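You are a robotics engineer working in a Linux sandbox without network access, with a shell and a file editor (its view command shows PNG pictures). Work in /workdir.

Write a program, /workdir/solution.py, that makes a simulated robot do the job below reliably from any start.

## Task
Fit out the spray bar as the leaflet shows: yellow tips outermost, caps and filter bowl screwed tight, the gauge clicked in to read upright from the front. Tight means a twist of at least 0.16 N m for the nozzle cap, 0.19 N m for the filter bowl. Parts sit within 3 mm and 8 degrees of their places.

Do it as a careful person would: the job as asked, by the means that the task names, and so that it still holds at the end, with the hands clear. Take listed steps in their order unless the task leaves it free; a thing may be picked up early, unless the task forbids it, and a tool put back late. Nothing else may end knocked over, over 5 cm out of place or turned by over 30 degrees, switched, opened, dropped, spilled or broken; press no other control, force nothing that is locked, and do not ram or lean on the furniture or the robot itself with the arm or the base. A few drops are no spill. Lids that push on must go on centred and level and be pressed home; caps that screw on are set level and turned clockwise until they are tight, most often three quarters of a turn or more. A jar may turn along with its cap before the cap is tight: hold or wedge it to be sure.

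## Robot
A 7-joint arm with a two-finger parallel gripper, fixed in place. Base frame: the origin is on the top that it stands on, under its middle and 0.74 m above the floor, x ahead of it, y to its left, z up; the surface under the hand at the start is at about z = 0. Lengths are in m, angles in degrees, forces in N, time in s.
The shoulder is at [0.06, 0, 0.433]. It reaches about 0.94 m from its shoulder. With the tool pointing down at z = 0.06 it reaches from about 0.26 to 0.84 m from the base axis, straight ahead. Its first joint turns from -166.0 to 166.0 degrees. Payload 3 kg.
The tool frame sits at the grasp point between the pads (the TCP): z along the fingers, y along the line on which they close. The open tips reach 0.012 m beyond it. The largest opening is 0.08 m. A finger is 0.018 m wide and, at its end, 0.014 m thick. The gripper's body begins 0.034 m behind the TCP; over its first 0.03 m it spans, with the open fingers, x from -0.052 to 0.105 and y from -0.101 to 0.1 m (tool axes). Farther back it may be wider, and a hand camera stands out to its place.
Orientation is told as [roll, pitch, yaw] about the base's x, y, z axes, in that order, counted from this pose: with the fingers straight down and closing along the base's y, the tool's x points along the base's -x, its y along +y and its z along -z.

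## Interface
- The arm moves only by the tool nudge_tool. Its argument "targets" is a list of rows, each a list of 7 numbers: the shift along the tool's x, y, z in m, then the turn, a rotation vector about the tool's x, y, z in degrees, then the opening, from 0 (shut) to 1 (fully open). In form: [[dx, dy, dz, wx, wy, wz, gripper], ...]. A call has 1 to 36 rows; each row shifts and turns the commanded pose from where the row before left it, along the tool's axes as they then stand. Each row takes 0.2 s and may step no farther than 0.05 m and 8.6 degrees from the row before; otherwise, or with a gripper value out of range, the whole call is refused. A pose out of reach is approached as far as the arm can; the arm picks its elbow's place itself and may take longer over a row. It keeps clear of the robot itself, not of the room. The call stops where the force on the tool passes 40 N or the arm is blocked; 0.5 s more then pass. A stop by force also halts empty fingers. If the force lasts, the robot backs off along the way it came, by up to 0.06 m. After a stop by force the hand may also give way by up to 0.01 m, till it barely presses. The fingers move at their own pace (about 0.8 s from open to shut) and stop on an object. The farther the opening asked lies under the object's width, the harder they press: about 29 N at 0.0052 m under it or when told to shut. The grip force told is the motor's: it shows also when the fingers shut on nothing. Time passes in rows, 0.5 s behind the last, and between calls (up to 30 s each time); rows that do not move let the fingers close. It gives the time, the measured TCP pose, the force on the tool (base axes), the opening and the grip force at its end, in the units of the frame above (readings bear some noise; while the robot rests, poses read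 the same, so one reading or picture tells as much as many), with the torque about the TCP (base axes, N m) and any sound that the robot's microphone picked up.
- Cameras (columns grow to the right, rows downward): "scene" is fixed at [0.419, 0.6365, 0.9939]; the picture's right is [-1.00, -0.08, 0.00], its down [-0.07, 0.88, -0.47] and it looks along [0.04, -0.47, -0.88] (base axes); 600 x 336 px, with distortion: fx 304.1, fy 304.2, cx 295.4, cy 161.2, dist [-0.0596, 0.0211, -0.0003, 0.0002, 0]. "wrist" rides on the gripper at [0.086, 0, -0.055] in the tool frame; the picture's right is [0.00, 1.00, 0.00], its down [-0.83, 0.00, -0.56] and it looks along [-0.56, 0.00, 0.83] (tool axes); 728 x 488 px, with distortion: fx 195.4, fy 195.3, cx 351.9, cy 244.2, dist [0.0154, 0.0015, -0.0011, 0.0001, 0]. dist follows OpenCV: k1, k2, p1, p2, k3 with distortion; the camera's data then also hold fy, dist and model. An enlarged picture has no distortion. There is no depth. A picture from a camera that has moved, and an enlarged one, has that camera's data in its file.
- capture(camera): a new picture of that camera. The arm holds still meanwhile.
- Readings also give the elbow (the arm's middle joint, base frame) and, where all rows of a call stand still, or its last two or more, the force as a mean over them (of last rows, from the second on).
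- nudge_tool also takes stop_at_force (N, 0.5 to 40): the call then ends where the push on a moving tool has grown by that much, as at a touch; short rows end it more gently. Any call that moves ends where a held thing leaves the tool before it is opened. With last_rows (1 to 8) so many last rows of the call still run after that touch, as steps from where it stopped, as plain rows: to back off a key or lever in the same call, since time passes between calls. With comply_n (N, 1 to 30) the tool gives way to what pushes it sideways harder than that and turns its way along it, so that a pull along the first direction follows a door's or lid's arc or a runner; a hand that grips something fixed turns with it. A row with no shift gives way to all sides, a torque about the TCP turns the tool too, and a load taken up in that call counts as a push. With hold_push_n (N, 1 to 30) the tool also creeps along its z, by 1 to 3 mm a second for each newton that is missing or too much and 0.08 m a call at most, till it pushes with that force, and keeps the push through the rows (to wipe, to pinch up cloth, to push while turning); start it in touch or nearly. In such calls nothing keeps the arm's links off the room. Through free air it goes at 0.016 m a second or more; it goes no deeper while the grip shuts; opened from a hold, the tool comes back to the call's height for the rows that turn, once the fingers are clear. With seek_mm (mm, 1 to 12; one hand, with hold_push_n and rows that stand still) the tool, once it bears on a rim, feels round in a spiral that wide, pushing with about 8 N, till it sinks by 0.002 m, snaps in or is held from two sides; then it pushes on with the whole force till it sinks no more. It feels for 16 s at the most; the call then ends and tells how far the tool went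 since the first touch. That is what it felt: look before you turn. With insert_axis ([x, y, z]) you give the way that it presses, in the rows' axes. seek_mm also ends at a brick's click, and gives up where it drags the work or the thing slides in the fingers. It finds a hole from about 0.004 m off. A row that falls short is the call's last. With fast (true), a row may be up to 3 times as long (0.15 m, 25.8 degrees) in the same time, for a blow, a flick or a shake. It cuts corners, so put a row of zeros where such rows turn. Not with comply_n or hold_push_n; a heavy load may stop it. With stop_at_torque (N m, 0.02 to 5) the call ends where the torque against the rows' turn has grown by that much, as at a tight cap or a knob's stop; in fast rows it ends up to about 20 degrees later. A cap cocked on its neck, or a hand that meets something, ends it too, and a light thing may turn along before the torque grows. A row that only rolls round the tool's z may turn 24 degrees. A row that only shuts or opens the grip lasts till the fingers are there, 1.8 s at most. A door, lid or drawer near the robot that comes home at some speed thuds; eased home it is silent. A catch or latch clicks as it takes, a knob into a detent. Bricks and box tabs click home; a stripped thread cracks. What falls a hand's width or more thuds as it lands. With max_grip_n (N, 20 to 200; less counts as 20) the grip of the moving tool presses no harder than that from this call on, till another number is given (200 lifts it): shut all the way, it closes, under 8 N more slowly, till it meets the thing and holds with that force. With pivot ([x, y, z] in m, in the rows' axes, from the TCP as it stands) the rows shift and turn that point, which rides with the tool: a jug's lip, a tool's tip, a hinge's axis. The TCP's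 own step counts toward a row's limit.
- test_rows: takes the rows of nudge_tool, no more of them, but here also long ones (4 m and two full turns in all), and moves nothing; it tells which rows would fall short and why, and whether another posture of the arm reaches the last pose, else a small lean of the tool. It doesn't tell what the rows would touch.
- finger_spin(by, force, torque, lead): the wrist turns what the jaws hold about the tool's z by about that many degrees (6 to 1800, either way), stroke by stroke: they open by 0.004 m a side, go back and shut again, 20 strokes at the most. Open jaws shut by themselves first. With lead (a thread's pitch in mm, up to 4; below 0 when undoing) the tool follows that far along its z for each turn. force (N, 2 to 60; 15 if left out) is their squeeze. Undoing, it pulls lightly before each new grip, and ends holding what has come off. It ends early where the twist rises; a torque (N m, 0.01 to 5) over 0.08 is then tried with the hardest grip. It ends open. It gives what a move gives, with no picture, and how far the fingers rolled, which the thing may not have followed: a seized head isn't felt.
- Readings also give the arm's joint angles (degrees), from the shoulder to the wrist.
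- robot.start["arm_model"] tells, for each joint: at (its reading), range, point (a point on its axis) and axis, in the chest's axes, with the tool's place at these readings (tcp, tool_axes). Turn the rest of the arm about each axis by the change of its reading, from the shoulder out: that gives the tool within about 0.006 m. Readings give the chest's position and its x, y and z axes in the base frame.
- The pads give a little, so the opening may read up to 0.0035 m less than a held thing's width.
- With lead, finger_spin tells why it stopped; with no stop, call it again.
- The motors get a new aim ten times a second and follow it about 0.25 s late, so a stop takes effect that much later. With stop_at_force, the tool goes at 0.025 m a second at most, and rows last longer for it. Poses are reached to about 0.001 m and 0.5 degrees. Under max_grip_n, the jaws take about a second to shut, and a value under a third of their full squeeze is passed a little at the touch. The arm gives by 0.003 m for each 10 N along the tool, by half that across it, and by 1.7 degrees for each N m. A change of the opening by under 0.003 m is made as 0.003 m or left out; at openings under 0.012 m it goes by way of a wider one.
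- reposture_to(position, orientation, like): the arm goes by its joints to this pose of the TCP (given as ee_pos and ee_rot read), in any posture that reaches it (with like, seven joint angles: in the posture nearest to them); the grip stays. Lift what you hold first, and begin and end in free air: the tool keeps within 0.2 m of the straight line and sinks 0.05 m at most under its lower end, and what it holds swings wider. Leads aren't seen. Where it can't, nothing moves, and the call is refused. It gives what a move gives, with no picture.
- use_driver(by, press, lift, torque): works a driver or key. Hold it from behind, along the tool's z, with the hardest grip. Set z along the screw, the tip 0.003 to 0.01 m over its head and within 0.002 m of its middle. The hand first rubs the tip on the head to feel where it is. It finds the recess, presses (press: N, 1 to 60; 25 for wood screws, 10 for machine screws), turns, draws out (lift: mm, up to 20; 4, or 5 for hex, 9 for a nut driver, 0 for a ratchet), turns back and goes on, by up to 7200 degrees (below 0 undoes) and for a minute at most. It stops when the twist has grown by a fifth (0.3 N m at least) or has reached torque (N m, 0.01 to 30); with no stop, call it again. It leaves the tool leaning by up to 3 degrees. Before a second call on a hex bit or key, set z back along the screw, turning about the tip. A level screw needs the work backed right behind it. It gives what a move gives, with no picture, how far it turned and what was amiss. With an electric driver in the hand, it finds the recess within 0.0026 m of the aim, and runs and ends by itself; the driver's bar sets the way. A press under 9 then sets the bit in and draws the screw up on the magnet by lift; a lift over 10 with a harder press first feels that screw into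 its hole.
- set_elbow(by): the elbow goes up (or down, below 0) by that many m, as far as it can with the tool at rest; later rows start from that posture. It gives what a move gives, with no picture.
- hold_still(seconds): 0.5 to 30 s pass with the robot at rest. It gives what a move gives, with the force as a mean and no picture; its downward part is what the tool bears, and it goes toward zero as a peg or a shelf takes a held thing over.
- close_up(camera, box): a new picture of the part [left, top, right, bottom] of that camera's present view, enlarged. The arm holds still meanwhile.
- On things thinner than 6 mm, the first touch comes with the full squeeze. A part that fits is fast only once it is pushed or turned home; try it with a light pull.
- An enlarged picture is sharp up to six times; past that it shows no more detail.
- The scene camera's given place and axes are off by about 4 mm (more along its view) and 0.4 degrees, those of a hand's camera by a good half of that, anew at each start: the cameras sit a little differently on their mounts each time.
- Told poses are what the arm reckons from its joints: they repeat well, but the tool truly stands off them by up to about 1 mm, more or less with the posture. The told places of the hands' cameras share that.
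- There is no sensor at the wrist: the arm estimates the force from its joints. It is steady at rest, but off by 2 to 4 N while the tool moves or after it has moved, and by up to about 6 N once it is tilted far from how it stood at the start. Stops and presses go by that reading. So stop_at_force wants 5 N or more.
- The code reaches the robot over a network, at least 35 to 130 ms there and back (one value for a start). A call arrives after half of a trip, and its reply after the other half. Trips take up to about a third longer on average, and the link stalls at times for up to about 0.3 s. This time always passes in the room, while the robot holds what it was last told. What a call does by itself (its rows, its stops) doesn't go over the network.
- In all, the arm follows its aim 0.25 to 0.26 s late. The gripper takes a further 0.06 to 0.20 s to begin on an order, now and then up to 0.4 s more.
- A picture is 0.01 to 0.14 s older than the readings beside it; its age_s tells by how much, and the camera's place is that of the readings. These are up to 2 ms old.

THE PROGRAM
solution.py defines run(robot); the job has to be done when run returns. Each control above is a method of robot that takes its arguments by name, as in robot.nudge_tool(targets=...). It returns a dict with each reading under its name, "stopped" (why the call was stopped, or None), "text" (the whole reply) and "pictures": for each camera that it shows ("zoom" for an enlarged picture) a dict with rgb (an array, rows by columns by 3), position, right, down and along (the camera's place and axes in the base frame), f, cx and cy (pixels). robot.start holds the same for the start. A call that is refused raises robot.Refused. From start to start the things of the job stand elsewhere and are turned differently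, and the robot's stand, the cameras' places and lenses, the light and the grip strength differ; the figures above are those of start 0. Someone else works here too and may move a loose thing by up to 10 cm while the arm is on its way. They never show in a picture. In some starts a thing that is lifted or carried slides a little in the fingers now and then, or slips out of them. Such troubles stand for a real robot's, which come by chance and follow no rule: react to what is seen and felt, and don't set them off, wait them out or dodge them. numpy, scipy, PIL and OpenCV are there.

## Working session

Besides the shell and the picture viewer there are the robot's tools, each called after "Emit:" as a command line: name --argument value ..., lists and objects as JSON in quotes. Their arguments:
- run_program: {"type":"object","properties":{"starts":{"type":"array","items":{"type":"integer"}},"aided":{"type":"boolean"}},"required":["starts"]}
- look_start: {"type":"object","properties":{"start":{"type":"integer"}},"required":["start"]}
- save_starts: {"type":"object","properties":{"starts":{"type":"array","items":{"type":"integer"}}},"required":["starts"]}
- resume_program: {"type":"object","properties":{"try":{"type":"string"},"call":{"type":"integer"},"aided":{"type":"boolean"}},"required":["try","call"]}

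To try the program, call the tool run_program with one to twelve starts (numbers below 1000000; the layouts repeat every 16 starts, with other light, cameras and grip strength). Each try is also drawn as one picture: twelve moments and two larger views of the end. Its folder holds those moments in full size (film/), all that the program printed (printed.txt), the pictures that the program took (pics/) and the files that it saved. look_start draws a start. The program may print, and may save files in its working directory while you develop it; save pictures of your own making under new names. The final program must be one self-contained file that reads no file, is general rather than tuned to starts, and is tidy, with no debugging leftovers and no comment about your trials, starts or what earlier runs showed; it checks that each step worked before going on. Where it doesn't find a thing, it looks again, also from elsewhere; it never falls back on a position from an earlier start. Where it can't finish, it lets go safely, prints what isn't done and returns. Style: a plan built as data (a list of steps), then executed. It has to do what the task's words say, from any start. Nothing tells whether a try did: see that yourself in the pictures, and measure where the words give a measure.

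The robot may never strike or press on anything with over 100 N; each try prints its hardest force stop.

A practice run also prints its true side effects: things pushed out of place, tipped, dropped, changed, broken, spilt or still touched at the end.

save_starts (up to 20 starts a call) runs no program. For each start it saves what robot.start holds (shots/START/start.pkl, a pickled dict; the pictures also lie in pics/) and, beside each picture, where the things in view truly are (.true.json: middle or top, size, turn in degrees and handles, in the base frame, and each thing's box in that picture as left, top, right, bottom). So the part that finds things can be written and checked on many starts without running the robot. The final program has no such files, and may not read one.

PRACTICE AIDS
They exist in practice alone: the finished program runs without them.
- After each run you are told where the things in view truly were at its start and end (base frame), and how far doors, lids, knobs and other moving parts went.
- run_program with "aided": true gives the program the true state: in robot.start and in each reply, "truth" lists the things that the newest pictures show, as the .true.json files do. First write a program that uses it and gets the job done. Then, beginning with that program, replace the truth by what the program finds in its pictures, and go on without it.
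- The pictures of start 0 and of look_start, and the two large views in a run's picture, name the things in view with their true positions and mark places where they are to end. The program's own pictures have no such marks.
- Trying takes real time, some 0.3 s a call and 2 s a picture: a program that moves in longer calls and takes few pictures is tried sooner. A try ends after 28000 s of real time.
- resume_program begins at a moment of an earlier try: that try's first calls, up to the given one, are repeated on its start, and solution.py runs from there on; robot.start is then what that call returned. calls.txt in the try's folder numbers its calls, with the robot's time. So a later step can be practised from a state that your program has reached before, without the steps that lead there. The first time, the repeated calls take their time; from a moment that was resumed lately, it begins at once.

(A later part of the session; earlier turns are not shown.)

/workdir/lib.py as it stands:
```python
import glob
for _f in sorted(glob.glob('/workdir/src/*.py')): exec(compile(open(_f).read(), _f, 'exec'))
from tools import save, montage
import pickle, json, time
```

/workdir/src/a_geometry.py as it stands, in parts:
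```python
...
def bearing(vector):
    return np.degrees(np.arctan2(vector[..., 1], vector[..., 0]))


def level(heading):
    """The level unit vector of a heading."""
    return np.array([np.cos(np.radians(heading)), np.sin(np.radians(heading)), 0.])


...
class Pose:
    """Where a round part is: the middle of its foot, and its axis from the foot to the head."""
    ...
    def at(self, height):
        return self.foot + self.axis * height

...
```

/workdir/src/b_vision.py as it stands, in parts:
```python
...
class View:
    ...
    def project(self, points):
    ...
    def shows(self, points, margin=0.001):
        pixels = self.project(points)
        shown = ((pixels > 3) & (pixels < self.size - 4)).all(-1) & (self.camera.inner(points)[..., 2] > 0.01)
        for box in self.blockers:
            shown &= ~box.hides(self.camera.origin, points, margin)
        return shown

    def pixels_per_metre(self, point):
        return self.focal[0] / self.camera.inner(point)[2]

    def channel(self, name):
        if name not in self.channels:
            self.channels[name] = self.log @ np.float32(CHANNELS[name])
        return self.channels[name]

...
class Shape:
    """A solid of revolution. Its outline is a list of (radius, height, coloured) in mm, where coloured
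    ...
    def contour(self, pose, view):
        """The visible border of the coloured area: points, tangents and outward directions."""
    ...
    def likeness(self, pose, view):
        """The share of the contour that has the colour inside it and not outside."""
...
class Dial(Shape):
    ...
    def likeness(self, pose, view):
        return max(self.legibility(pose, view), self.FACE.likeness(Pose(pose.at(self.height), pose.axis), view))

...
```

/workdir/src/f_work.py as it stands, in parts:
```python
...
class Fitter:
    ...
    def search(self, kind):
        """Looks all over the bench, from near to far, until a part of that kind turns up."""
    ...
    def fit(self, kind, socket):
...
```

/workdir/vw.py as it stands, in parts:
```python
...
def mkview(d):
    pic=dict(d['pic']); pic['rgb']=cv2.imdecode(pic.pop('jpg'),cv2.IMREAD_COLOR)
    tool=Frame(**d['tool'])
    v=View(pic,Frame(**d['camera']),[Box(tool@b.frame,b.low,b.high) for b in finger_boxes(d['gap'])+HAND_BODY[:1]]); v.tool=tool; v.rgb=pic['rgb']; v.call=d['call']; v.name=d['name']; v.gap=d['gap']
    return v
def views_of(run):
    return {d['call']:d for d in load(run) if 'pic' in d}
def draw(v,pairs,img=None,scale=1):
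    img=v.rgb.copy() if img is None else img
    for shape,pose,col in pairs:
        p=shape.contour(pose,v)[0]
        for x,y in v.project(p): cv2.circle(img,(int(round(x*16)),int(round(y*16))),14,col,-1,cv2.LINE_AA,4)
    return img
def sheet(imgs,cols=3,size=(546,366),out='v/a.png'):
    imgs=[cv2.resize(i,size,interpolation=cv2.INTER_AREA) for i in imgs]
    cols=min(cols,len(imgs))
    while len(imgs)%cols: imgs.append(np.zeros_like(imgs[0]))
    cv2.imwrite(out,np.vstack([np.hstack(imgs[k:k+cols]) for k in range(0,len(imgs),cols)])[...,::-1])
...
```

```bash
cd /workdir && cp -r src src_bak5 && for r in 4 9 8 10; do echo == $r; grep -E "finger_spin|> screw" runs/034_start$r/log.txt | sed -e "s/'force': 15, //" -e "s/'lead': 3//" | cut -c1-330 | head -24; done | cut -c1-330 | awk '{print}' | head -60
```

```text
== 4
  # > screw (F[300.7, 162.7, 86.9] h30.0)
234 finger_spin {'by': 1440, 'torque': 0.28, } -> 297.3 [0.2996, 0.163, 0.0883] [-0.1, -0.5, 139.2] F [1.3, -0.9, -0.5] T [0.08, 0.04, 0.08] gap 0.051 0.1   {'mean force': [1.21, -0.74, -1.04], 'fingers rolled': 1150.0, 'strokes': 7} 
235 finger_spin {'by': 1440, 'torque': 0.28, } -> 319.2 [0.2997, 0.163, 0.0883] [0.0, 0.2, -70.9] F [1.4, 0.6, -0.9] T [-0.07, 0.12, 0.1] gap 0.051 0.1 the twist at the wrist rose to the torque asked for ['stopped: the twist at the wrist rose to the torque asked for'] {'mean force': [1.33, 0.6, -0.86], 'fingers rolled': 21.0, 's
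236 finger_spin {'by': 1440, 'torque': 0.28, } -> 331.9 [0.2996, 0.1634, 0.0883] [0.0, 0.2, -72.6] F [-0.3, 1.7, -0.3] T [-0.02, -0.06, 0.04] gap 0.051 0.1 the twist at the wrist rose to the torque asked for ['stopped: the twist at the wrist rose to the torque asked for'] {'mean force': [-0.22, 1.54, -0.19], 'fingers rolled': 1.
  # > screw (F[299.4, 98.1, 86.4] h310.0)
600 finger_spin {'by': 1440, 'torque': 0.28, } -> 905.9 [0.2996, 0.0981, 0.087] [0.0, -0.7, 71.6] F [-0.4, 0.9, 0.2] T [0.03, -0.12, 0.1] gap 0.052 0.2 the twist at the wrist rose to the torque asked for ['stopped: the twist at the wrist rose to the torque asked for'] {'mean force': [-0.45, 0.82, 0.19], 'fingers rolled': 1179.0,
601 finger_spin {'by': 1440, 'torque': 0.28, } -> 933.6 [0.2999, 0.0988, 0.0864] [0.0, -0.7, 121.9] F [0.6, 0.4, -1.6] T [-0.02, 0.07, 0.13] gap 0.0504 0.0 the twist at the wrist rose to the torque asked for ['stopped: the twist at the wrist rose to the torque asked for'] {'mean force': [0.74, 0.27, -1.54], 'fingers rolled': 128
602 finger_spin {'by': 1440, 'torque': 0.28, } -> 961.6 [0.3001, 0.0984, 0.086] [-0.9, -0.2, 177.3] F [1.4, -1.2, 0.3] T [0.22, 0.04, -0.07] gap 0.0517 0.0 the twist at the wrist rose to the torque asked for ['stopped: the twist at the wrist rose to the torque asked for'] {'mean force': [1.16, -1.0, 0.42], 'fingers rolled': 185.
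603 finger_spin {'by': 1440, 'torque': 0.28, } -> 997.1 [0.2993, 0.0986, 0.0874] [-0.1, -0.7, 146.5] F [0.0, -0.3, -0.7] T [0.03, -0.05, 0.0] gap 0.0515 0.1 the twist at the wrist rose to the torque asked for ['stopped: the twist at the wrist rose to the torque asked for'] {'mean force': [0.02, -0.26, -0.63], 'fingers rolled': 2
604 finger_spin {'by': 1440, 'torque': 0.28, } -> 1011.6 [0.2994, 0.0983, 0.0869] [-0.3, -0.6, 174.8] F [0.6, -0.6, -0.3] T [-0.04, 0.04, 0.04] gap 0.0517 0.1 the twist at the wrist rose to the torque asked for ['stopped: the twist at the wrist rose to the torque asked for'] {'mean force': [0.59, -0.79, -0.22], 'fingers rolled':
605 finger_spin {'by': 1440, 'torque': 0.28, } -> 1025.9 [0.2992, 0.0989, 0.0865] [0.0, -0.6, 149.6] F [0.8, -0.1, 0.0] T [-0.01, -0.04, -0.06] gap 0.0523 0.2 the twist at the wrist rose to the torque asked for ['stopped: the twist at the wrist rose to the torque asked for'] {'mean force': [0.79, -0.18, 0.07], 'fingers rolled': 
606 finger_spin {'by': -1800, 'force': 25, 'torque': 0.56, 'lead': -3} -> 1096.0 [0.2998, 0.0982, 0.094] [0.1, 0.5, 10.8] F [1.5, 0.5, -0.4] T [-0.1, 0.07, 0.1] gap 0.051 0.1   {'mean force': [1.41, 0.47, -0.4], 'fingers rolled': -940.0, 'strokes': 6} 
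== 9
  # > screw (F[469.1, 45.5, 86.7] h10.0)
236 finger_spin {'by': 1440, 'torque': 0.28, } -> 297.5 [0.4689, 0.0457, 0.0867] [-0.3, 0.4, -141.2] F [0.0, 1.2, -0.4] T [-0.2, -0.01, -0.13] gap 0.0517 0.0   {'mean force': [-0.12, 1.14, -0.43], 'fingers rolled': 1050.0, 'strokes': 7} 
237 finger_spin {'by': 1440, 'torque': 0.28, } -> 323.8 [0.4689, 0.0454, 0.0856] [0.2, -0.1, -48.6] F [-0.6, 0.9, -1.7] T [-0.07, -0.04, -0.03] gap 0.0521 0.0 the twist at the wrist rose to the torque asked for ['stopped: the twist at the wrist rose to the torque asked for'] {'mean force': [-0.56, 0.9, -1.57], 'fingers rolled': 
238 finger_spin {'by': 1440, 'torque': 0.28, } -> 336.7 [0.4692, 0.0451, 0.0855] [0.0, -0.2, -50.6] F [0.9, 1.9, -0.8] T [-0.31, 0.16, -0.05] gap 0.0509 0.0 the twist at the wrist rose to the torque asked for ['stopped: the twist at the wrist rose to the torque asked for'] {'mean force': [1.1, 1.73, -0.76], 'fingers rolled': 2.0
  # > screw (F[423.8, -0.3, 86.5] h0.0)
575 finger_spin {'by': 1440, 'torque': 0.28, } -> 809.8 [0.4232, -0.0003, 0.0871] [0.1, -0.4, -151.0] F [-1.2, 0.2, 0.7] T [-0.05, -0.19, -0.16] gap 0.0521 0.0   {'mean force': [-1.11, 0.22, 0.75], 'fingers rolled': 1050.0, 'strokes': 7} 
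576 finger_spin {'by': 1440, 'torque': 0.28, } -> 834.8 [0.4231, -0.0007, 0.0866] [0.0, 0.1, -58.4] F [-0.7, -0.7, -0.7] T [0.07, -0.23, -0.2] gap 0.0524 0.2 the twist at the wrist rose to the torque asked for ['stopped: the twist at the wrist rose to the torque asked for'] {'mean force': [-0.65, -0.8, -0.68], 'fingers rolled': 
577 finger_spin {'by': 1440, 'torque': 0.28, } -> 862.1 [0.4244, -0.0014, 0.0863] [0.1, -0.1, -30.0] F [-1.8, 1.0, -0.9] T [-0.12, -0.41, -0.08] gap 0.0513 0.0 the twist at the wrist rose to the torque asked for ['stopped: the twist at the wrist rose to the torque asked for'] {'mean force': [-1.79, 1.04, -0.92], 'fingers rolled'
578 finger_spin {'by': 1440, 'torque': 0.28, } -> 904.7 [0.4236, -0.0013, 0.0867] [0.0, -0.5, 117.1] F [-0.8, 0.6, 0.0] T [-0.11, -0.31, -0.15] gap 0.0513 0.1 the twist at the wrist rose to the torque asked for ['stopped: the twist at the wrist rose to the torque asked for'] {'mean force': [-0.71, 0.48, 0.06], 'fingers rolled': 
579 finger_spin {'by': 1440, 'torque': 0.28, } -> 972.2 [0.4223, -0.0003, 0.0889] [0.0, 0.7, -32.8] F [-2.1, 1.0, 0.8] T [-0.22, -0.25, -0.1] gap 0.0509 0.0   {'mean force': [-2.05, 0.94, 0.87], 'fingers rolled': 690.0, 'strokes': 8} 
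580 finger_spin {'by': 1440, 'torque': 0.28, } -> 984.4 [0.4226, -0.0005, 0.0886] [0.0, 0.7, -32.5] F [-1.4, 0.2, -2.6] T [-0.05, -0.28, -0.04] gap 0.0509 0.1 the twist at the wrist rose to the torque asked for ['stopped: the twist at the wrist rose to the torque asked for'] {'mean force': [-1.37, 0.26, -2.6], 'fingers rolled': 
  # > screw (F[378.5, -46.7, 86.7] h0.0)
614 finger_spin {'by': 1440, 'torque': 0.28, } -> 1089.0 [0.3775, -0.0468, 0.0865] [-0.3, 0.7, -170.9] F [-1.4, 1.7, -1.3] T [-0.25, -0.12, 0.0] gap 0.0517 0.1   {'mean force': [-1.32, 1.63, -1.3], 'fingers rolled': 1070.0, 'strokes': 7} 
615 finger_spin {'by': 1440, 'torque': 0.28, } -> 1112.4 [0.3774, -0.0468, 0.0857] [-0.1, -0.8, 14.9] F [-0.7, 0.1, -0.6] T [0.04, -0.3, -0.2] gap 0.0517 0.1 the twist at the wrist rose to the torque asked for ['stopped: the twist at the wrist rose to the torque asked for'] {'mean force': [-0.65, 0.08, -0.56], 'fingers rolled': 
616 finger_spin {'by': 1440, 'torque': 0.28, } -> 1125.1 [0.3777, -0.0468, 0.0855] [0.0, -0.8, 12.3] F [-0.3, 0.1, -2.4] T [-0.16, -0.29, -0.12] gap 0.0517 0.1 the twist at the wrist rose to the torque asked for ['stopped: the twist at the wrist rose to the torque asked for'] {'mean force': [-0.24, 0.2, -2.31], 'fingers rolled':
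  # > screw (F[332.2, -93.6, 85.9] h350.0)
678 finger_spin {'by': 1440, 'torque': 0.28, } -> 1256.1 [0.3319, -0.0935, 0.089] [-0.2, -0.4, -40.3] F [-0.3, -0.2, -3.2] T [0.17, -0.12, -0.11] gap 0.0509 0.0   {'mean force': [-0.55, -0.11, -3.74], 'fingers rolled': 930.0, 'strokes': 6} 
679 finger_spin {'by': 1440, 'torque': 0.28, } -> 1331.4 [0.3315, -0.0931, 0.0885] [0.1, -0.1, -119.0] F [-0.8, 1.5, -2.0] T [-0.12, -0.23, -0.2] gap 0.0513 0.0 the twist at the wrist rose to the torque asked for ['stopped: the twist at the wrist rose to the torque asked for'] {'mean force': [-0.82, 1.43, -1.9], 'fingers rolled'
680 finger_spin {'by': 1440, 'torque': 0.28, } -> 1354.3 [0.3314, -0.093, 0.0885] [0.0, -0.2, -178.3] F [-2.0, 0.8, -2.1] T [-0.14, -0.32, -0.16] gap 0.0509 0.0 the twist at the wrist rose to the torque asked for ['stopped: the twist at the wrist rose to the torque asked for'] {'mean force': [-1.9, 0.78, -2.05], 'fingers rolled'
681 finger_spin {'by': 1440, 'torque': 0.28, } -> 1377.8 [0.3323, -0.0934, 0.0883] [0.0, -0.5, 122.0] F [-1.6, -0.1, -0.8] T [-0.12, -0.32, -0.24] gap 0.0509 0.2 the twist at the wrist rose to the torque asked for ['stopped: the twist at the wrist rose to the torque asked for'] {'mean force': [-1.74, 0.24, -0.72], 'fingers rolle
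682 finger_spin {'by': 1440, 'torque': 0.28, } -> 1408.4 [0.3316, -0.0932, 0.0904] [0.2, -0.1, 25.9] F [-0.1, 0.6, -2.3] T [-0.17, -0.13, 0.03] gap 0.0513 0.0 the twist at the wrist rose to the torque asked for ['stopped: the twist at the wrist rose to the torque asked for'] {'mean force': [-0.11, 0.65, -2.34], 'fingers rolled':
683 finger_spin {'by': 1440, 'torque': 0.28, } -> 1471.2 [0.3319, -0.0934, 0.0938] [-0.1, 0.0, -32.5] F [-1.1, 0.4, -1.2] T [0.03, -0.12, -0.27] gap 0.0509 0.2   {'mean force': [-1.1, 0.34, -1.04], 'fingers rolled': 780.0, 'strokes': 6} 
684 finger_spin {'by': -1800, 'force': 25, 'torque': 0.56, 'lead': -3} -> 1542.9 [0.3316, -0.0929, 0.1029] [0.6, -0.3, -82.5] F [-2.1, 1.9, -2.3] T [-0.16, -0.29, -0.17] gap 0.0505 0.1   {'mean force': [-2.06, 1.98, -2.24], 'fingers rolled': -1030.0, 'strokes': 6} 
== 8
  # > screw (F[538.6, 186.3, 86.4] h20.0)
240 finger_spin {'by': 1440, 'torque': 0.28, } -> 320.5 [0.5387, 0.186, 0.0875] [-0.4, -0.1, -120.8] F [-1.1, 1.3, -0.8] T [-0.12, -0.35, -0.16] gap 0.052 0.1   {'mean force': [-0.69, 1.35, -0.91], 'fingers rolled': 1040.0, 'strokes': 7} 
241 finger_spin {'by': 1440, 'torque': 0.28, } -> 347.9 [0.5399, 0.1859, 0.0863] [0.1, 0.6, -39.1] F [-0.4, 2.3, 0.1] T [-0.26, -0.33, -0.12] gap 0.052 0.0 the twist at the wrist rose to the torque asked for ['stopped: the twist at the wrist rose to the torque asked for'] {'mean force': [-0.07, 2.25, 0.18], 'fingers rolled': 135
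242 finger_spin {'by': 1440, 'torque': 0.28, } -> 361.2 [0.5397, 0.1861, 0.0861] [0.0, 0.6, -39.7] F [0.0, 1.1, -0.6] T [-0.19, -0.23, -0.1] gap 0.0512 0.1 the twist at the wrist rose to the torque asked for ['stopped: the twist at the wrist rose to the torque asked for'] {'mean force': [-0.01, 1.22, -0.58], 'fingers rolled': 0.
  # > screw (F[493.4, 141.1, 86.3] h20.0)
628 finger_spin {'by': 1440, 'torque': 0.28, } -> 988.0 [0.4931, 0.14, 0.0863] [-0.1, 0.1, -130.9] F [0.0, 0.7, -2.3] T [-0.17, -0.31, -0.1] gap 0.0512 0.0   {'mean force': [-0.08, 0.75, -2.46], 'fingers rolled': 1050.0, 'strokes': 7} 
629 finger_spin {'by': 1440, 'torque': 0.28, } -> 1014.6 [0.4937, 0.1402, 0.0855] [-0.1, -0.4, -20.5] F [0.3, 0.2, -0.6] T [0.1, -0.14, -0.22] gap 0.0512 0.1 the twist at the wrist rose to the torque asked for ['stopped: the twist at the wrist rose to the torque asked for'] {'mean force': [0.47, 0.16, -0.44], 'fingers rolled': 1
630 finger_spin {'by': 1440, 'torque': 0.28, } -> 1028.2 [0.4937, 0.1402, 0.0855] [0.0, -0.4, -21.6] F [0.9, 1.3, -1.3] T [-0.16, -0.02, -0.35] gap 0.0512 0.0 the twist at the wrist rose to the torque asked for ['stopped: the twist at the wrist rose to the torque asked for'] {'mean force': [0.95, 1.33, -1.31], 'fingers rolled': 
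  # > screw (F[447.3, 94.9, 85.8] h10.0)
665 finger_spin {'by': 1440, 'torque': 0.28, } -> 1138.4 [0.4478, 0.0948, 0.0867] [-0.4, -0.4, -130.7] F [0.2, 1.2, -0.4] T [-0.07, -0.28, -0.14] gap 0.0512 0.1   {'mean force': [0.37, 1.32, -0.35], 'fingers rolled': 1040.0, 'strokes': 7} 
666 finger_spin {'by': 1440, 'torque': 0.28, } -> 1164.8 [0.4477, 0.0939, 0.0854] [0.0, 0.3, -38.4] F [-0.3, 1.3, -0.3] T [-0.29, -0.1, -0.17] gap 0.0512 0.1 the twist at the wrist rose to the torque asked for ['stopped: the twist at the wrist rose to the torque asked for'] {'mean force': [-0.37, 1.46, -0.25], 'fingers rolled': 
667 finger_spin {'by': 1440, 'torque': 0.28, } -> 1178.4 [0.4477, 0.0939, 0.0852] [0.0, 0.3, -40.4] F [-0.5, 1.9, -0.1] T [-0.4, -0.25, -0.13] gap 0.0512 0.1 the twist at the wrist rose to the torque asked for ['stopped: the twist at the wrist rose to the torque asked for'] {'mean force': [-0.36, 1.87, -0.32], 'fingers rolled': 
  # > screw (F[401.6, 48.8, 86.6] h10.0)
729 finger_spin {'by': 1440, 'torque': 0.28, } -> 1319.6 [0.4018, 0.0486, 0.0875] [-0.2, 0.5, -150.8] F [-1.1, 1.1, -1.0] T [-0.16, -0.13, -0.24] gap 0.0516 0.1   {'mean force': [-0.54, 1.61, -1.1], 'fingers rolled': 1060.0, 'strokes': 7} 
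730 finger_spin {'by': 1440, 'torque': 0.28, } -> 1346.3 [0.4018, 0.0481, 0.0856] [0.2, 0.0, -41.1] F [-0.6, 0.5, -0.5] T [-0.06, -0.2, -0.07] gap 0.052 0.1 the twist at the wrist rose to the torque asked for ['stopped: the twist at the wrist rose to the torque asked for'] {'mean force': [-0.25, 0.51, -0.42], 'fingers rolled': 1
731 finger_spin {'by': 1440, 'torque': 0.28, } -> 1359.6 [0.4017, 0.048, 0.0855] [0.0, -0.1, -42.6] F [-0.2, 1.6, 0.1] T [-0.46, -0.21, -0.25] gap 0.0512 0.0 the twist at the wrist rose to the torque asked for ['stopped: the twist at the wrist rose to the torque asked for'] {'mean force': [-0.14, 1.57, 0.06], 'fingers rolled': 1
  # > screw (F[591.6, 238.9, 94.8] h20.0)
800 finger_spin {'by': 1440, 'torque': 0.32, } -> 1516.2 [0.5917, 0.239, 0.0963] [-0.6, -0.6, -110.7] F [-0.8, 1.1, 0.4] T [-0.37, -0.27, -0.05] gap 0.0648 0.0   {'mean force': [-0.89, 1.01, 0.33], 'fingers rolled': 1030.0, 'strokes': 7} 
801 finger_spin {'by': 1440, 'torque': 0.32, } -> 1554.6 [0.5915, 0.2382, 0.095] [0.7, -0.2, 70.0] F [-0.8, 1.2, -0.2] T [-0.23, -0.02, -0.12] gap 0.0656 0.1 the twist at the wrist rose to the torque asked for ['stopped: the twist at the wrist rose to the torque asked for'] {'mean force': [-0.8, 1.22, -0.22], 'fingers rolled': 2
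802 finger_spin {'by': 1440, 'torque': 0.32, } -> 1568.7 [0.5915, 0.2383, 0.0947] [0.1, -0.3, 65.3] F [-0.9, 1.0, 0.7] T [-0.25, -0.25, -0.18] gap 0.0632 0.0 the twist at the wrist rose to the torque asked for ['stopped: the twist at the wrist rose to the torque asked for'] {'mean force': [-0.81, 1.27, 0.76], 'fingers rolled': 1
== 10
  # > screw (F[514.6, -301.3, 86.5] h330.0)
```

```bash
cd /workdir && for f in runs/*/log.txt; do awk -v f=$f '/> take/{t=$0; sub(/.*take \(/,"",t); t=substr(t,1,50)} /> (put|lower|press_home)/{ph=$3} /> take/{ph="take"} /left the tool/{print f, ph, t, "|", substr($0,1,150)}' $f; done | sed -e 's/runs\///' -e 's/\/log.txt//' | cut -c1-250
```

```text
020_start0 take filter bowlP[303.1, 323.8, -0.2] Way(at [303.1, 32 | 246 nudge_tool {'targets': '4 rows sum [0.0, 0.0, -68.2, 0.0, 0.0, 0.0] g 0.0'} -> 295.8 [0.303, 0.3235, 0.1157] [0.2, -0.1, 49.9] F [-2.5, 1.6, 0.2] 
020_start0 take filter bowlP[303.1, 323.8, -0.2] Way(at [303.1, 32 |   # !! TROUBLE in take the arm was stopped (stopped in row 4: the held thing left the tool; the commanded pose is now the measured one)
020_start0 take filter bowlP[303.1, 323.8, -0.2] Way(at [303.1, 32 |   # > recover (the arm was stopped (stopped in row 4: the held thing left the tool; the commanded pose is now the measured one))
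027_start1 lower strainerP[747.2, -490.8, -1.8] Way(ASKEW at [745.4 | 376 reposture_to {'position': [0.725, -0.439, 0.232], 'orientation': [32.78, 10.998, -175.089], 'like': [-14.591, 51.115, -22.39, 84.755, -15.833, 21.
027_start1 lower strainerP[747.2, -490.8, -1.8] Way(ASKEW at [745.4 |   # !! TROUBLE in lower the arm did not arrive (the held thing left the tool; the commanded pose is now the measured one)
028_start1 put blue tipP[121.3, -222.0, -0.6] Way(at [121.2, -222 | 510 reposture_to {'position': [0.3, -0.359, 0.155], 'orientation': [-4.073, 0.078, -0.335], 'like': [-61.189, 16.441, 2.587, 150.546, -17.064, 10.031,
028_start1 put blue tipP[121.3, -222.0, -0.6] Way(at [121.2, -222 |   # !! TROUBLE in put the arm did not arrive (the held thing left the tool; the commanded pose is now the measured one)
033_start2 take yellow tipP[155.0, 63.1, 0.0] Way(ASKEW at [159.4, | 155 nudge_tool {'targets': '7 rows sum [-0.0, -0.0, -120.3, 0.0, 0.0, 0.0] g 0.0'} -> 197.9 [0.2351, 0.0538, 0.0831] [-6.3, 52.9, -16.5] F [-1.1, -1.7
034_start10 put sealP[842.8, -283.9, 14.4] Way(at [841.2, -283.3,  | 450 nudge_tool {'targets': '6 rows sum [3.2, 0.0, 5.6, -0.1, -0.0, -0.1] g 19.5', 'stop_at_force': 7.0} -> 594.1 [0.3191, -0.2996, 0.0969] [-0.1, -29.
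034_start10 take filter bowlP[431.0, -130.7, 25.1]ax[0.93, -0.364,  | 756 nudge_tool {'targets': '3 rows sum [42.5, 0.0, -33.2, 0.0, 0.0, 0.0] g 0.0'} -> 1306.6 [0.4703, -0.1464, 0.0828] [-0.2, 51.7, -21.5] F [0.7, 1.7, 
034_start15 put sealP[284.7, 689.9, 14.2] Way(at [285.3, 690.1, 25 | 440 nudge_tool {'targets': '4 rows sum [-0.8, 0.0, 4.1, -0.1, -0.2, -0.1] g 19.5', 'stop_at_force': 7.0} -> 590.0 [0.301, 0.1693, 0.093] [-0.1, 10.5, 
034_start2 take gaugeP[190.5, 125.5, 6.6] Way(at [192.7, 125.2, 49 | 530 nudge_tool {'targets': '3 rows sum [0.0, -0.0, -54.0, 0.0, 0.0, 0.0] g 0.0'} -> 718.8 [0.227, 0.1181, 0.1149] [-0.2, 40.2, -10.1] F [0.7, -0.3, -0
034_start4 lower strainerP[186.3, 52.1, 0.0] Way(ASKEW at [187.4, 5 | 330 nudge_tool {'targets': '8 rows sum [0.0, -0.0, 75.6, 0.0, 0.0, 0.0] g 0.0', 'stop_at_force': 10} -> 491.5 [0.4814, -0.2679, 0.0812] [-9.7, 27.6, -
```

```bash
cd /workdir && python vw.py runs/034_start2 538 549 553 563 -n
```

```text
(no output)
```

View /workdir/v/a.png

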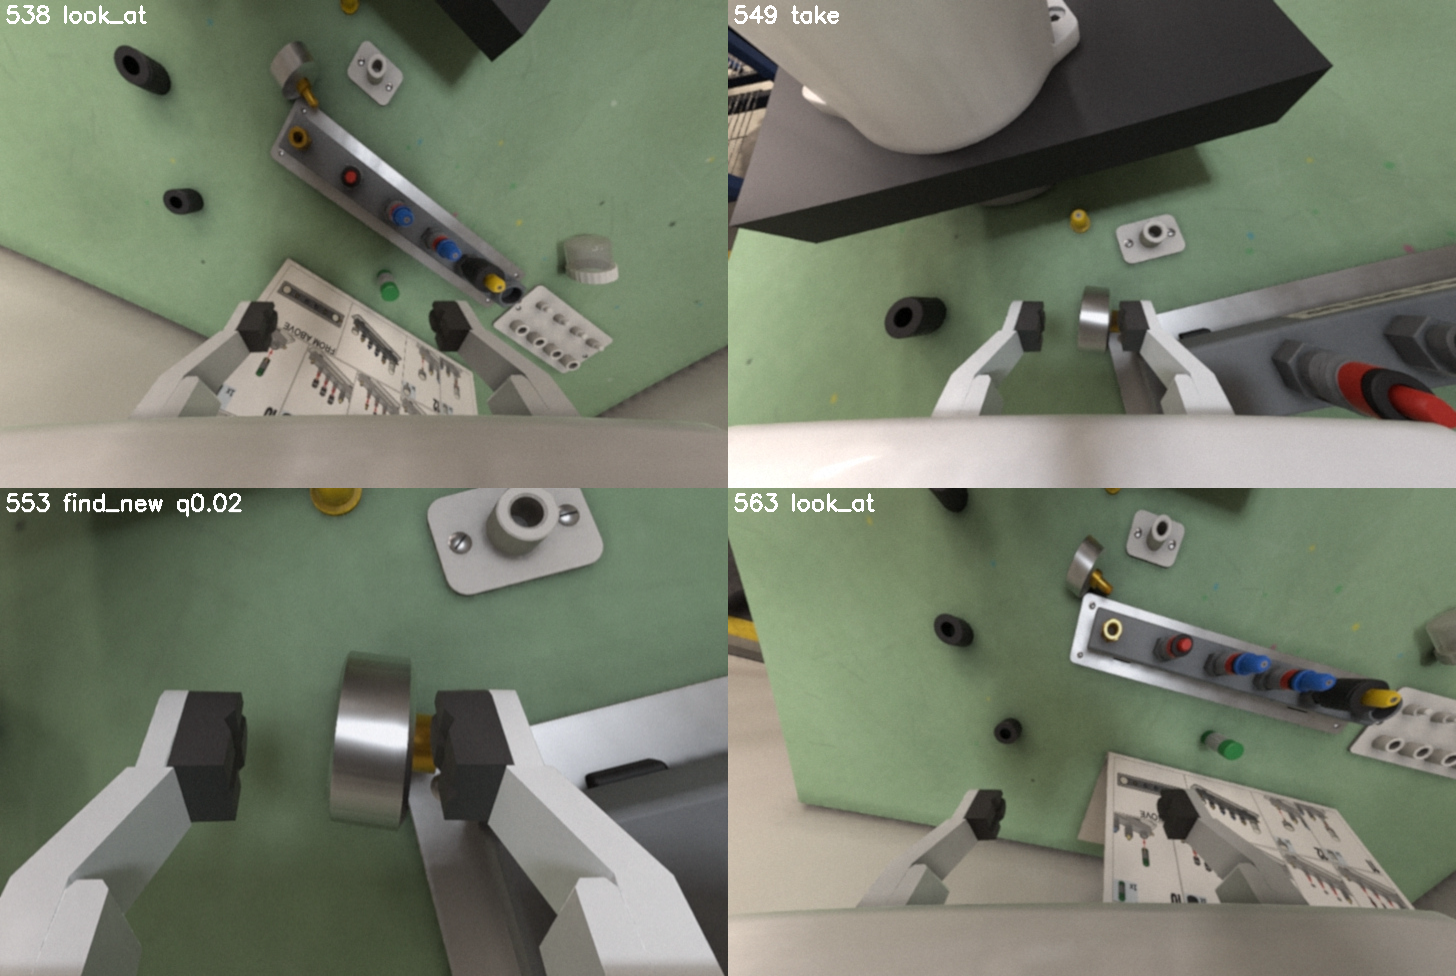

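```bash
cd /workdir && cat lib.py && cat > t32.py <<'E'
from vw import *
V=views_of('runs/034_start2')
print([t for t in V[553]['truth'] if 'gauge' in t['name']] if isinstance(V[553]['truth'],list) else V[553]['truth'].keys())
print(' '.join(f"{c}:{d['name'][:8]}" for c,d in V.items() if 530<c<640))
E
python t32.py
```

```text
import glob
for _f in sorted(glob.glob('/workdir/src/*.py')): exec(compile(open(_f).read(), _f, 'exec'))
from tools import save, montage
import pickle, json, time
[{'name': 'pressure gauge', 'centre': [0.252, 0.067, 0.025], 'size': [0.05, 0.05, 0.048], 'yaw': 159.0, 'tilt': 90, 'foot_top_z': [-0.005, 0.054]}]
533:measure_ 538:look_at 540:find_new 542:find_new 544:find_new 549:take 551:find_new 553:find_new 555:look_clo 563:look_at 565:find_new 567:find_new 569:find_new 571:find_new 573:find_new 577:take 579:find_new 581:find_new 583:look_clo 591:look_at 593:find_new 595:find_new 597:find_new 599:find_new 601:find_new 605:take 607:find_new 609:find_new 611:look_clo 619:look_at 621:find_new 623:find_new 625:find_new 627:find_new 629:find_new 633:take 635:find_new 637:find_new 639:look_clo
```

```bash
cd /workdir && cat > t32.py <<'E'
from vw import *
V=views_of('runs/034_start2')
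OUT=[(0,0,0),(5,0,1),(5,19,1),(8,19,1),(8,29,1),(25,29,1),(25,48,1),(0,48,1)]
imgs=[]
for c in (553,540,565):
    v=mkview(V[c])
    for ch,mix in (('pale',None),):
        S=Shape('pale',OUT,0.06)
        best=None
        for h in range(0,360,15):
            a=level(h); p=Pose(np.array([.252,.067,.025])-a*.024,a)
            p,s=S.search(p,v,0.008)
            if best is None or s>best[0]: best=(s,p)
        p,q=S.fit(best[1],v,(.004,.004,.001),(3,3,10))
        print(c,best[0],q,S.likeness(p,v),np.round(p.at(.024)*1e3,1),bearing(p.axis),p.axis[2])
        imgs.append(draw(v,[(S,p,(255,0,255))]))
        im=v.channel('pale'); im=np.clip((im-np.median(im))*300+100,0,255).astype(np.uint8)
        imgs.append(np.dstack([im]*3))
sheet(imgs,2,(728,488))
E
python t32.py
```

```text
553 0.31795 0.32727272727272727 0.5363636363636364 [244.1  69.7  25.3] -19.34466580006526 -0.03366457245297123
540 0.0 0.0 0.0 [252.  67.  25.] 0.0 0.0
565 0.0 0.0 0.0 [252.  67.  25.] 0.0 0.0
```

View /workdir/v/a.png

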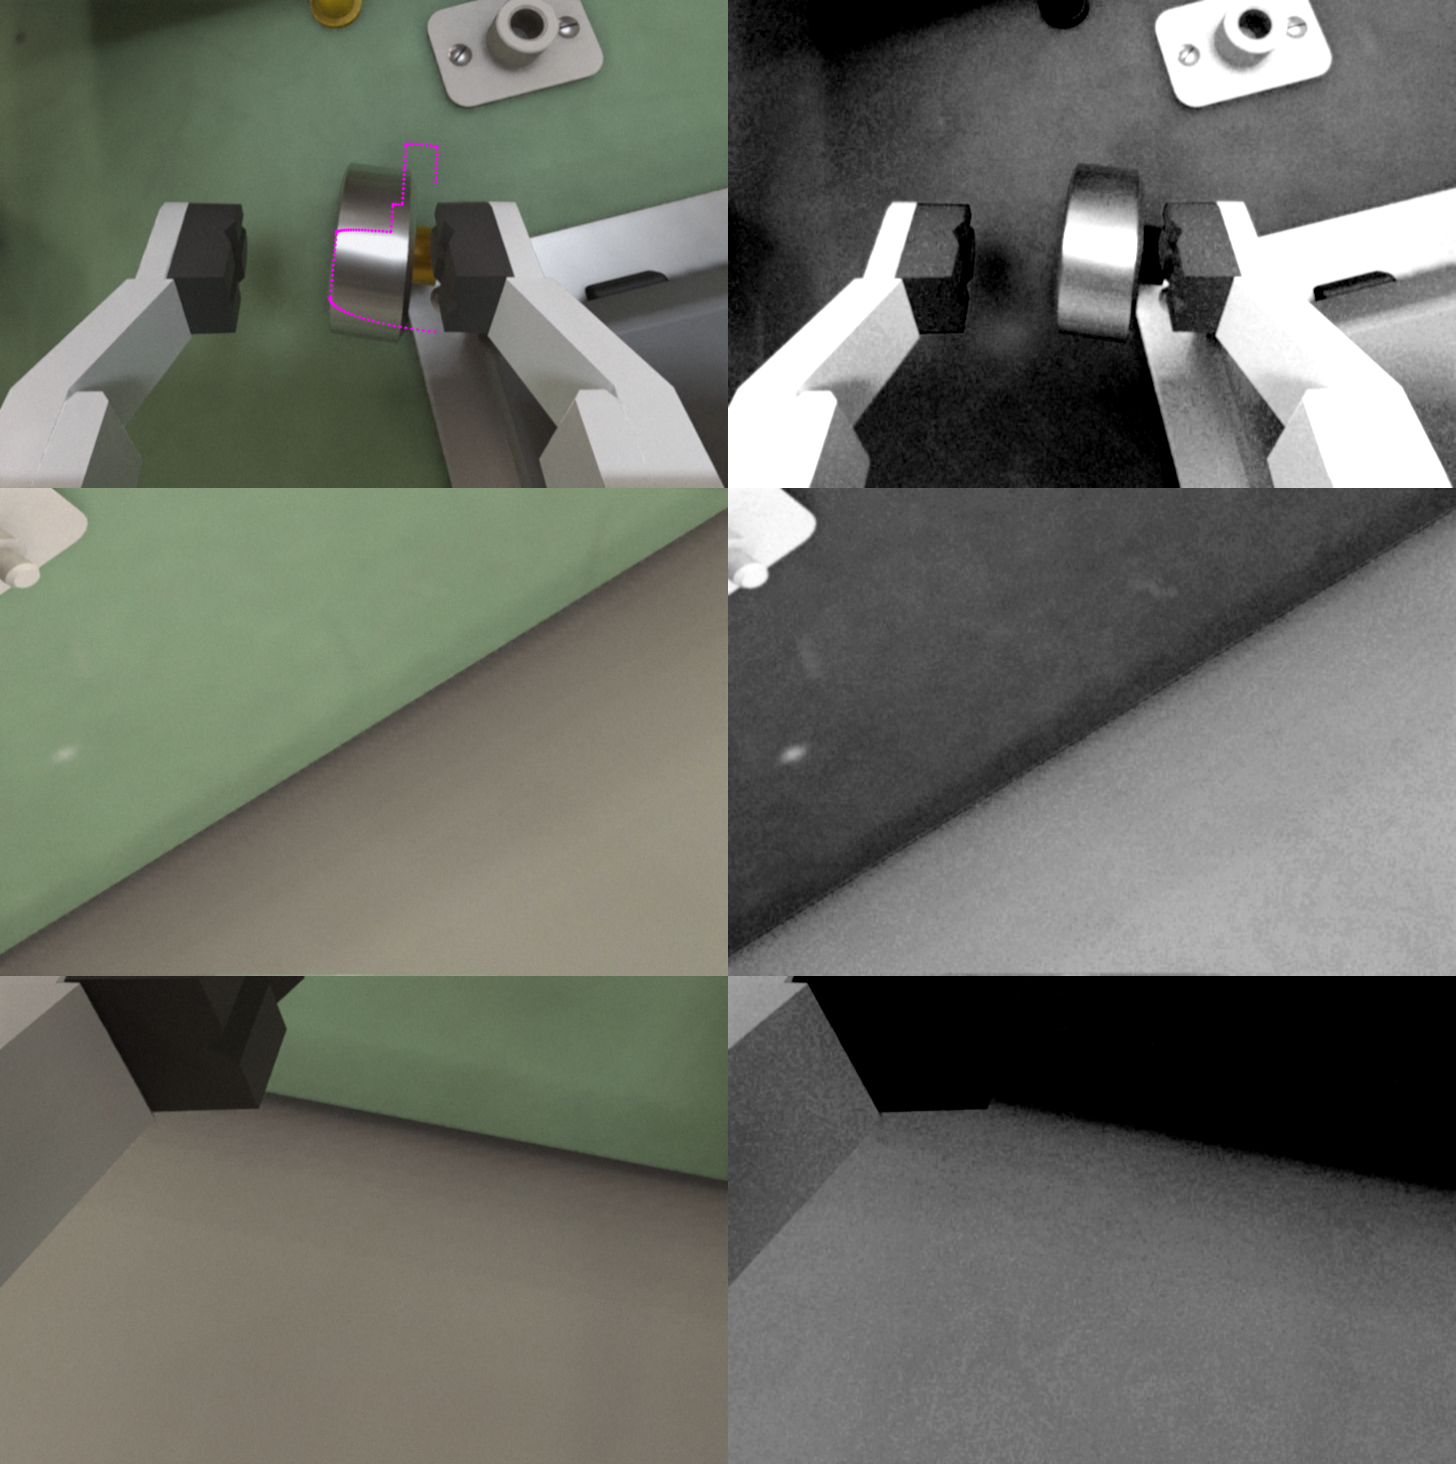

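```bash
cd /workdir && cat > t32.py <<'E'
from vw import *
V=views_of('runs/034_start2')
OUT=[(0,0,0),(5,0,1),(5,19,1),(8,19,1),(8,29,1),(25,29,1),(25,48,1),(0,48,1)]
imgs=[]
a=level(159); p=Pose(np.array([.252,.067,.025])-a*.024,a)
for c,d in V.items():
    if 530<c<700:
        v=mkview(d)
        if v.shows(p.at(.01)[None])[0]: print(c,d['name'],round(v.pixels_per_metre(p.foot)),end='; ')
for c in (538,563,591,553):
    v=mkview(V[c]); S=Shape('pale',OUT,0.06)
    x,y=v.project(p.at(.024)).astype(int); r=int(v.pixels_per_metre(p.foot)*.045)
    k=480/(2*r)
    M=np.array([[k,0,364-k*x],[0,k,244-k*y]])
    im=cv2.warpAffine(v.rgb,M,(728,488),flags=cv2.INTER_CUBIC)
    for q in v.project(S.contour(p,v)[0]): cv2.circle(im,tuple(np.round(M@np.r_[q,1]).astype(int)),1,(255,0,255),-1)
    imgs.append(im)
sheet(imgs,2,(728,488))
E
python t32.py
```

```text
538 look_at 863; 542 find_new 3274; 549 take 1322; 553 find_new 3386; 563 look_at 847; 573 find_new 3227; 577 take 1320; 581 find_new 3395; 591 look_at 848; 601 find_new 3199; 605 take 1322; 607 find_new 3433; 619 look_at 851; 627 find_new 3086; 633 take 1326; 637 find_new 3624; 647 look_at 850; 655 find_new 3083; 661 take 1321; 665 find_new 3650; 675 look_at 850; 685 find_new 3065; 689 take 1320; 693 find_new 3650; 
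```

View /workdir/v/a.png

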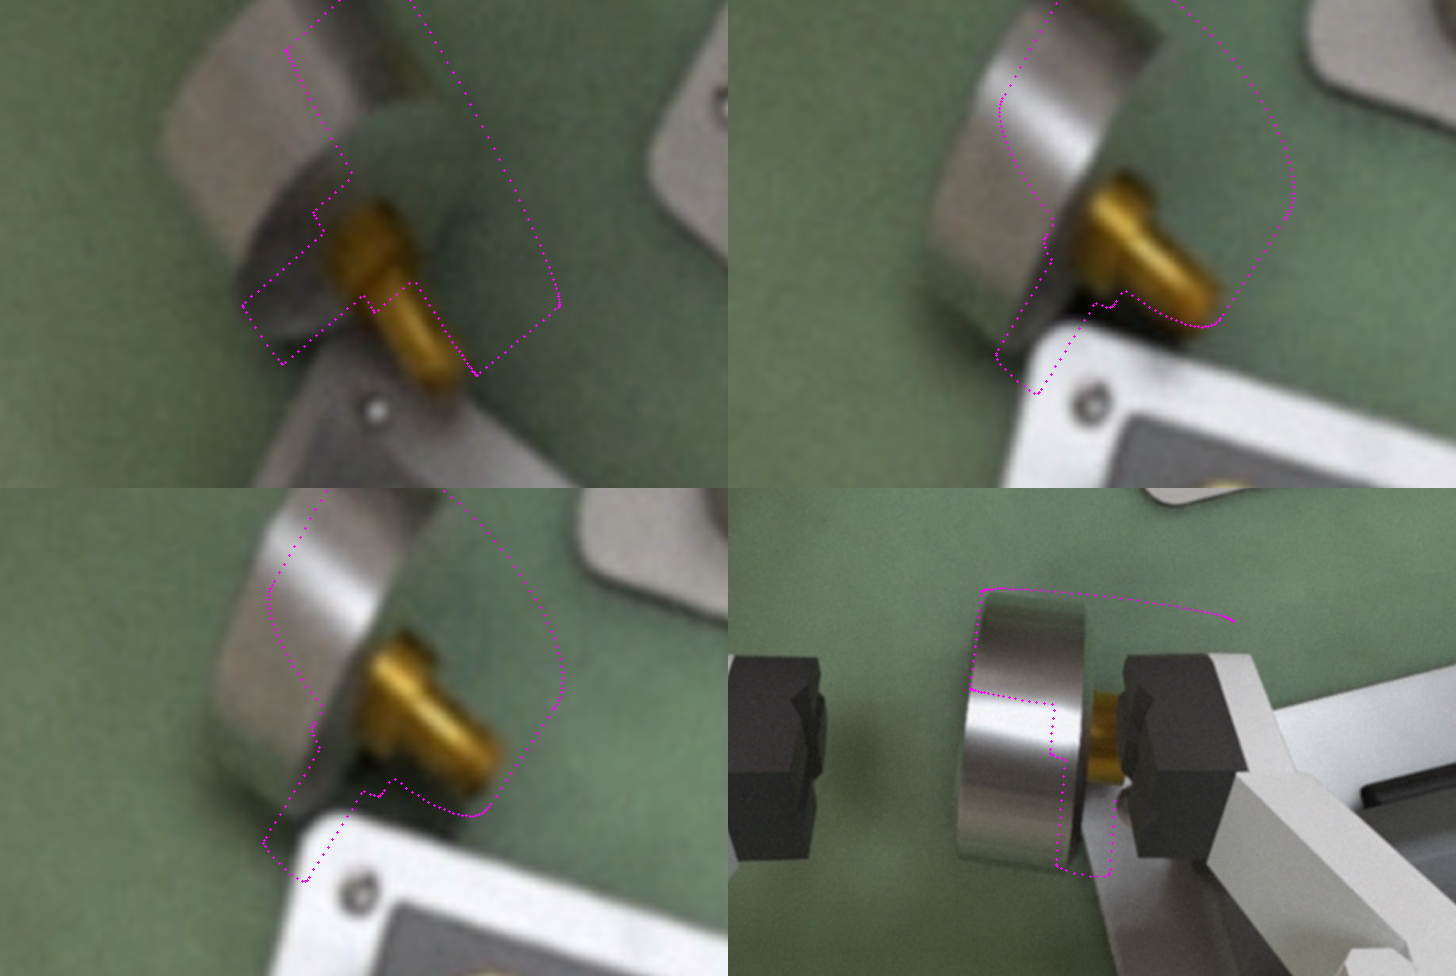

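```bash
cd /workdir && cat > t32.py <<'E'
from vw import *
V=views_of('runs/034_start2')
OUT=[(0,0,0),(4,0,1),(5,1,1),(5,20,1),(7.7,20,1),(7.7,30,1),(25,30,0),(25,48,0),(0,48,0)]
imgs=[]
for c in (542,573,601,655):
    v=mkview(V[c]); S=Shape('yellow',OUT); S2=Shape('yellow',[(r,z,1) for r,z,_ in OUT])
    best=None
    for h in range(0,360,15):
        a=level(h); p=Pose(np.array([.252,.067,.025])-a*.024,a)
        p,s=S.search(p,v,0.008)
        if best is None or s>best[0]: best=(s,p)
    p,q=S.fit(best[1],v,(.004,.004,.001),(3,3,10))
    print(c,best[0],q,S.likeness(p,v),np.round(p.at(.024)*1e3,1),bearing(p.axis),p.axis[2])
    x,y=v.project(p.at(.024)).astype(int); r=int(v.pixels_per_metre(p.foot)*.04)
    k=480/(2*r)
    M=np.array([[k,0,364-k*x],[0,k,244-k*y]])
    im=cv2.warpAffine(v.rgb,M,(728,488),flags=cv2.INTER_CUBIC)
    for s in (S,S2):
      for q in v.project(s.contour(p,v)[0]): cv2.circle(im,tuple(np.round(M@np.r_[q,1]).astype(int)),1,(255,0,255),-1)
    imgs.append(im)
sheet(imgs,2,(728,488))
E
python t32.py
```

```text
542 0.5995614 0.5324675324675324 0.8441558441558441 [253.   67.5  25. ] -109.66019809198035 -0.014145600747201665
573 0.5266107 0.7 0.8 [249.3  69.3  24.6] -106.14204885822606 0.15803723294234634
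601 0.534503 0.5256410256410257 0.782051282051282 [245.2  71.3  24.6] -106.58969163560172 0.09474757686634341
655 0.13666674 0.05 0.08333333333333333 [242.5  64.7  25. ] -33.99470762261673 0.004522776872813794
```

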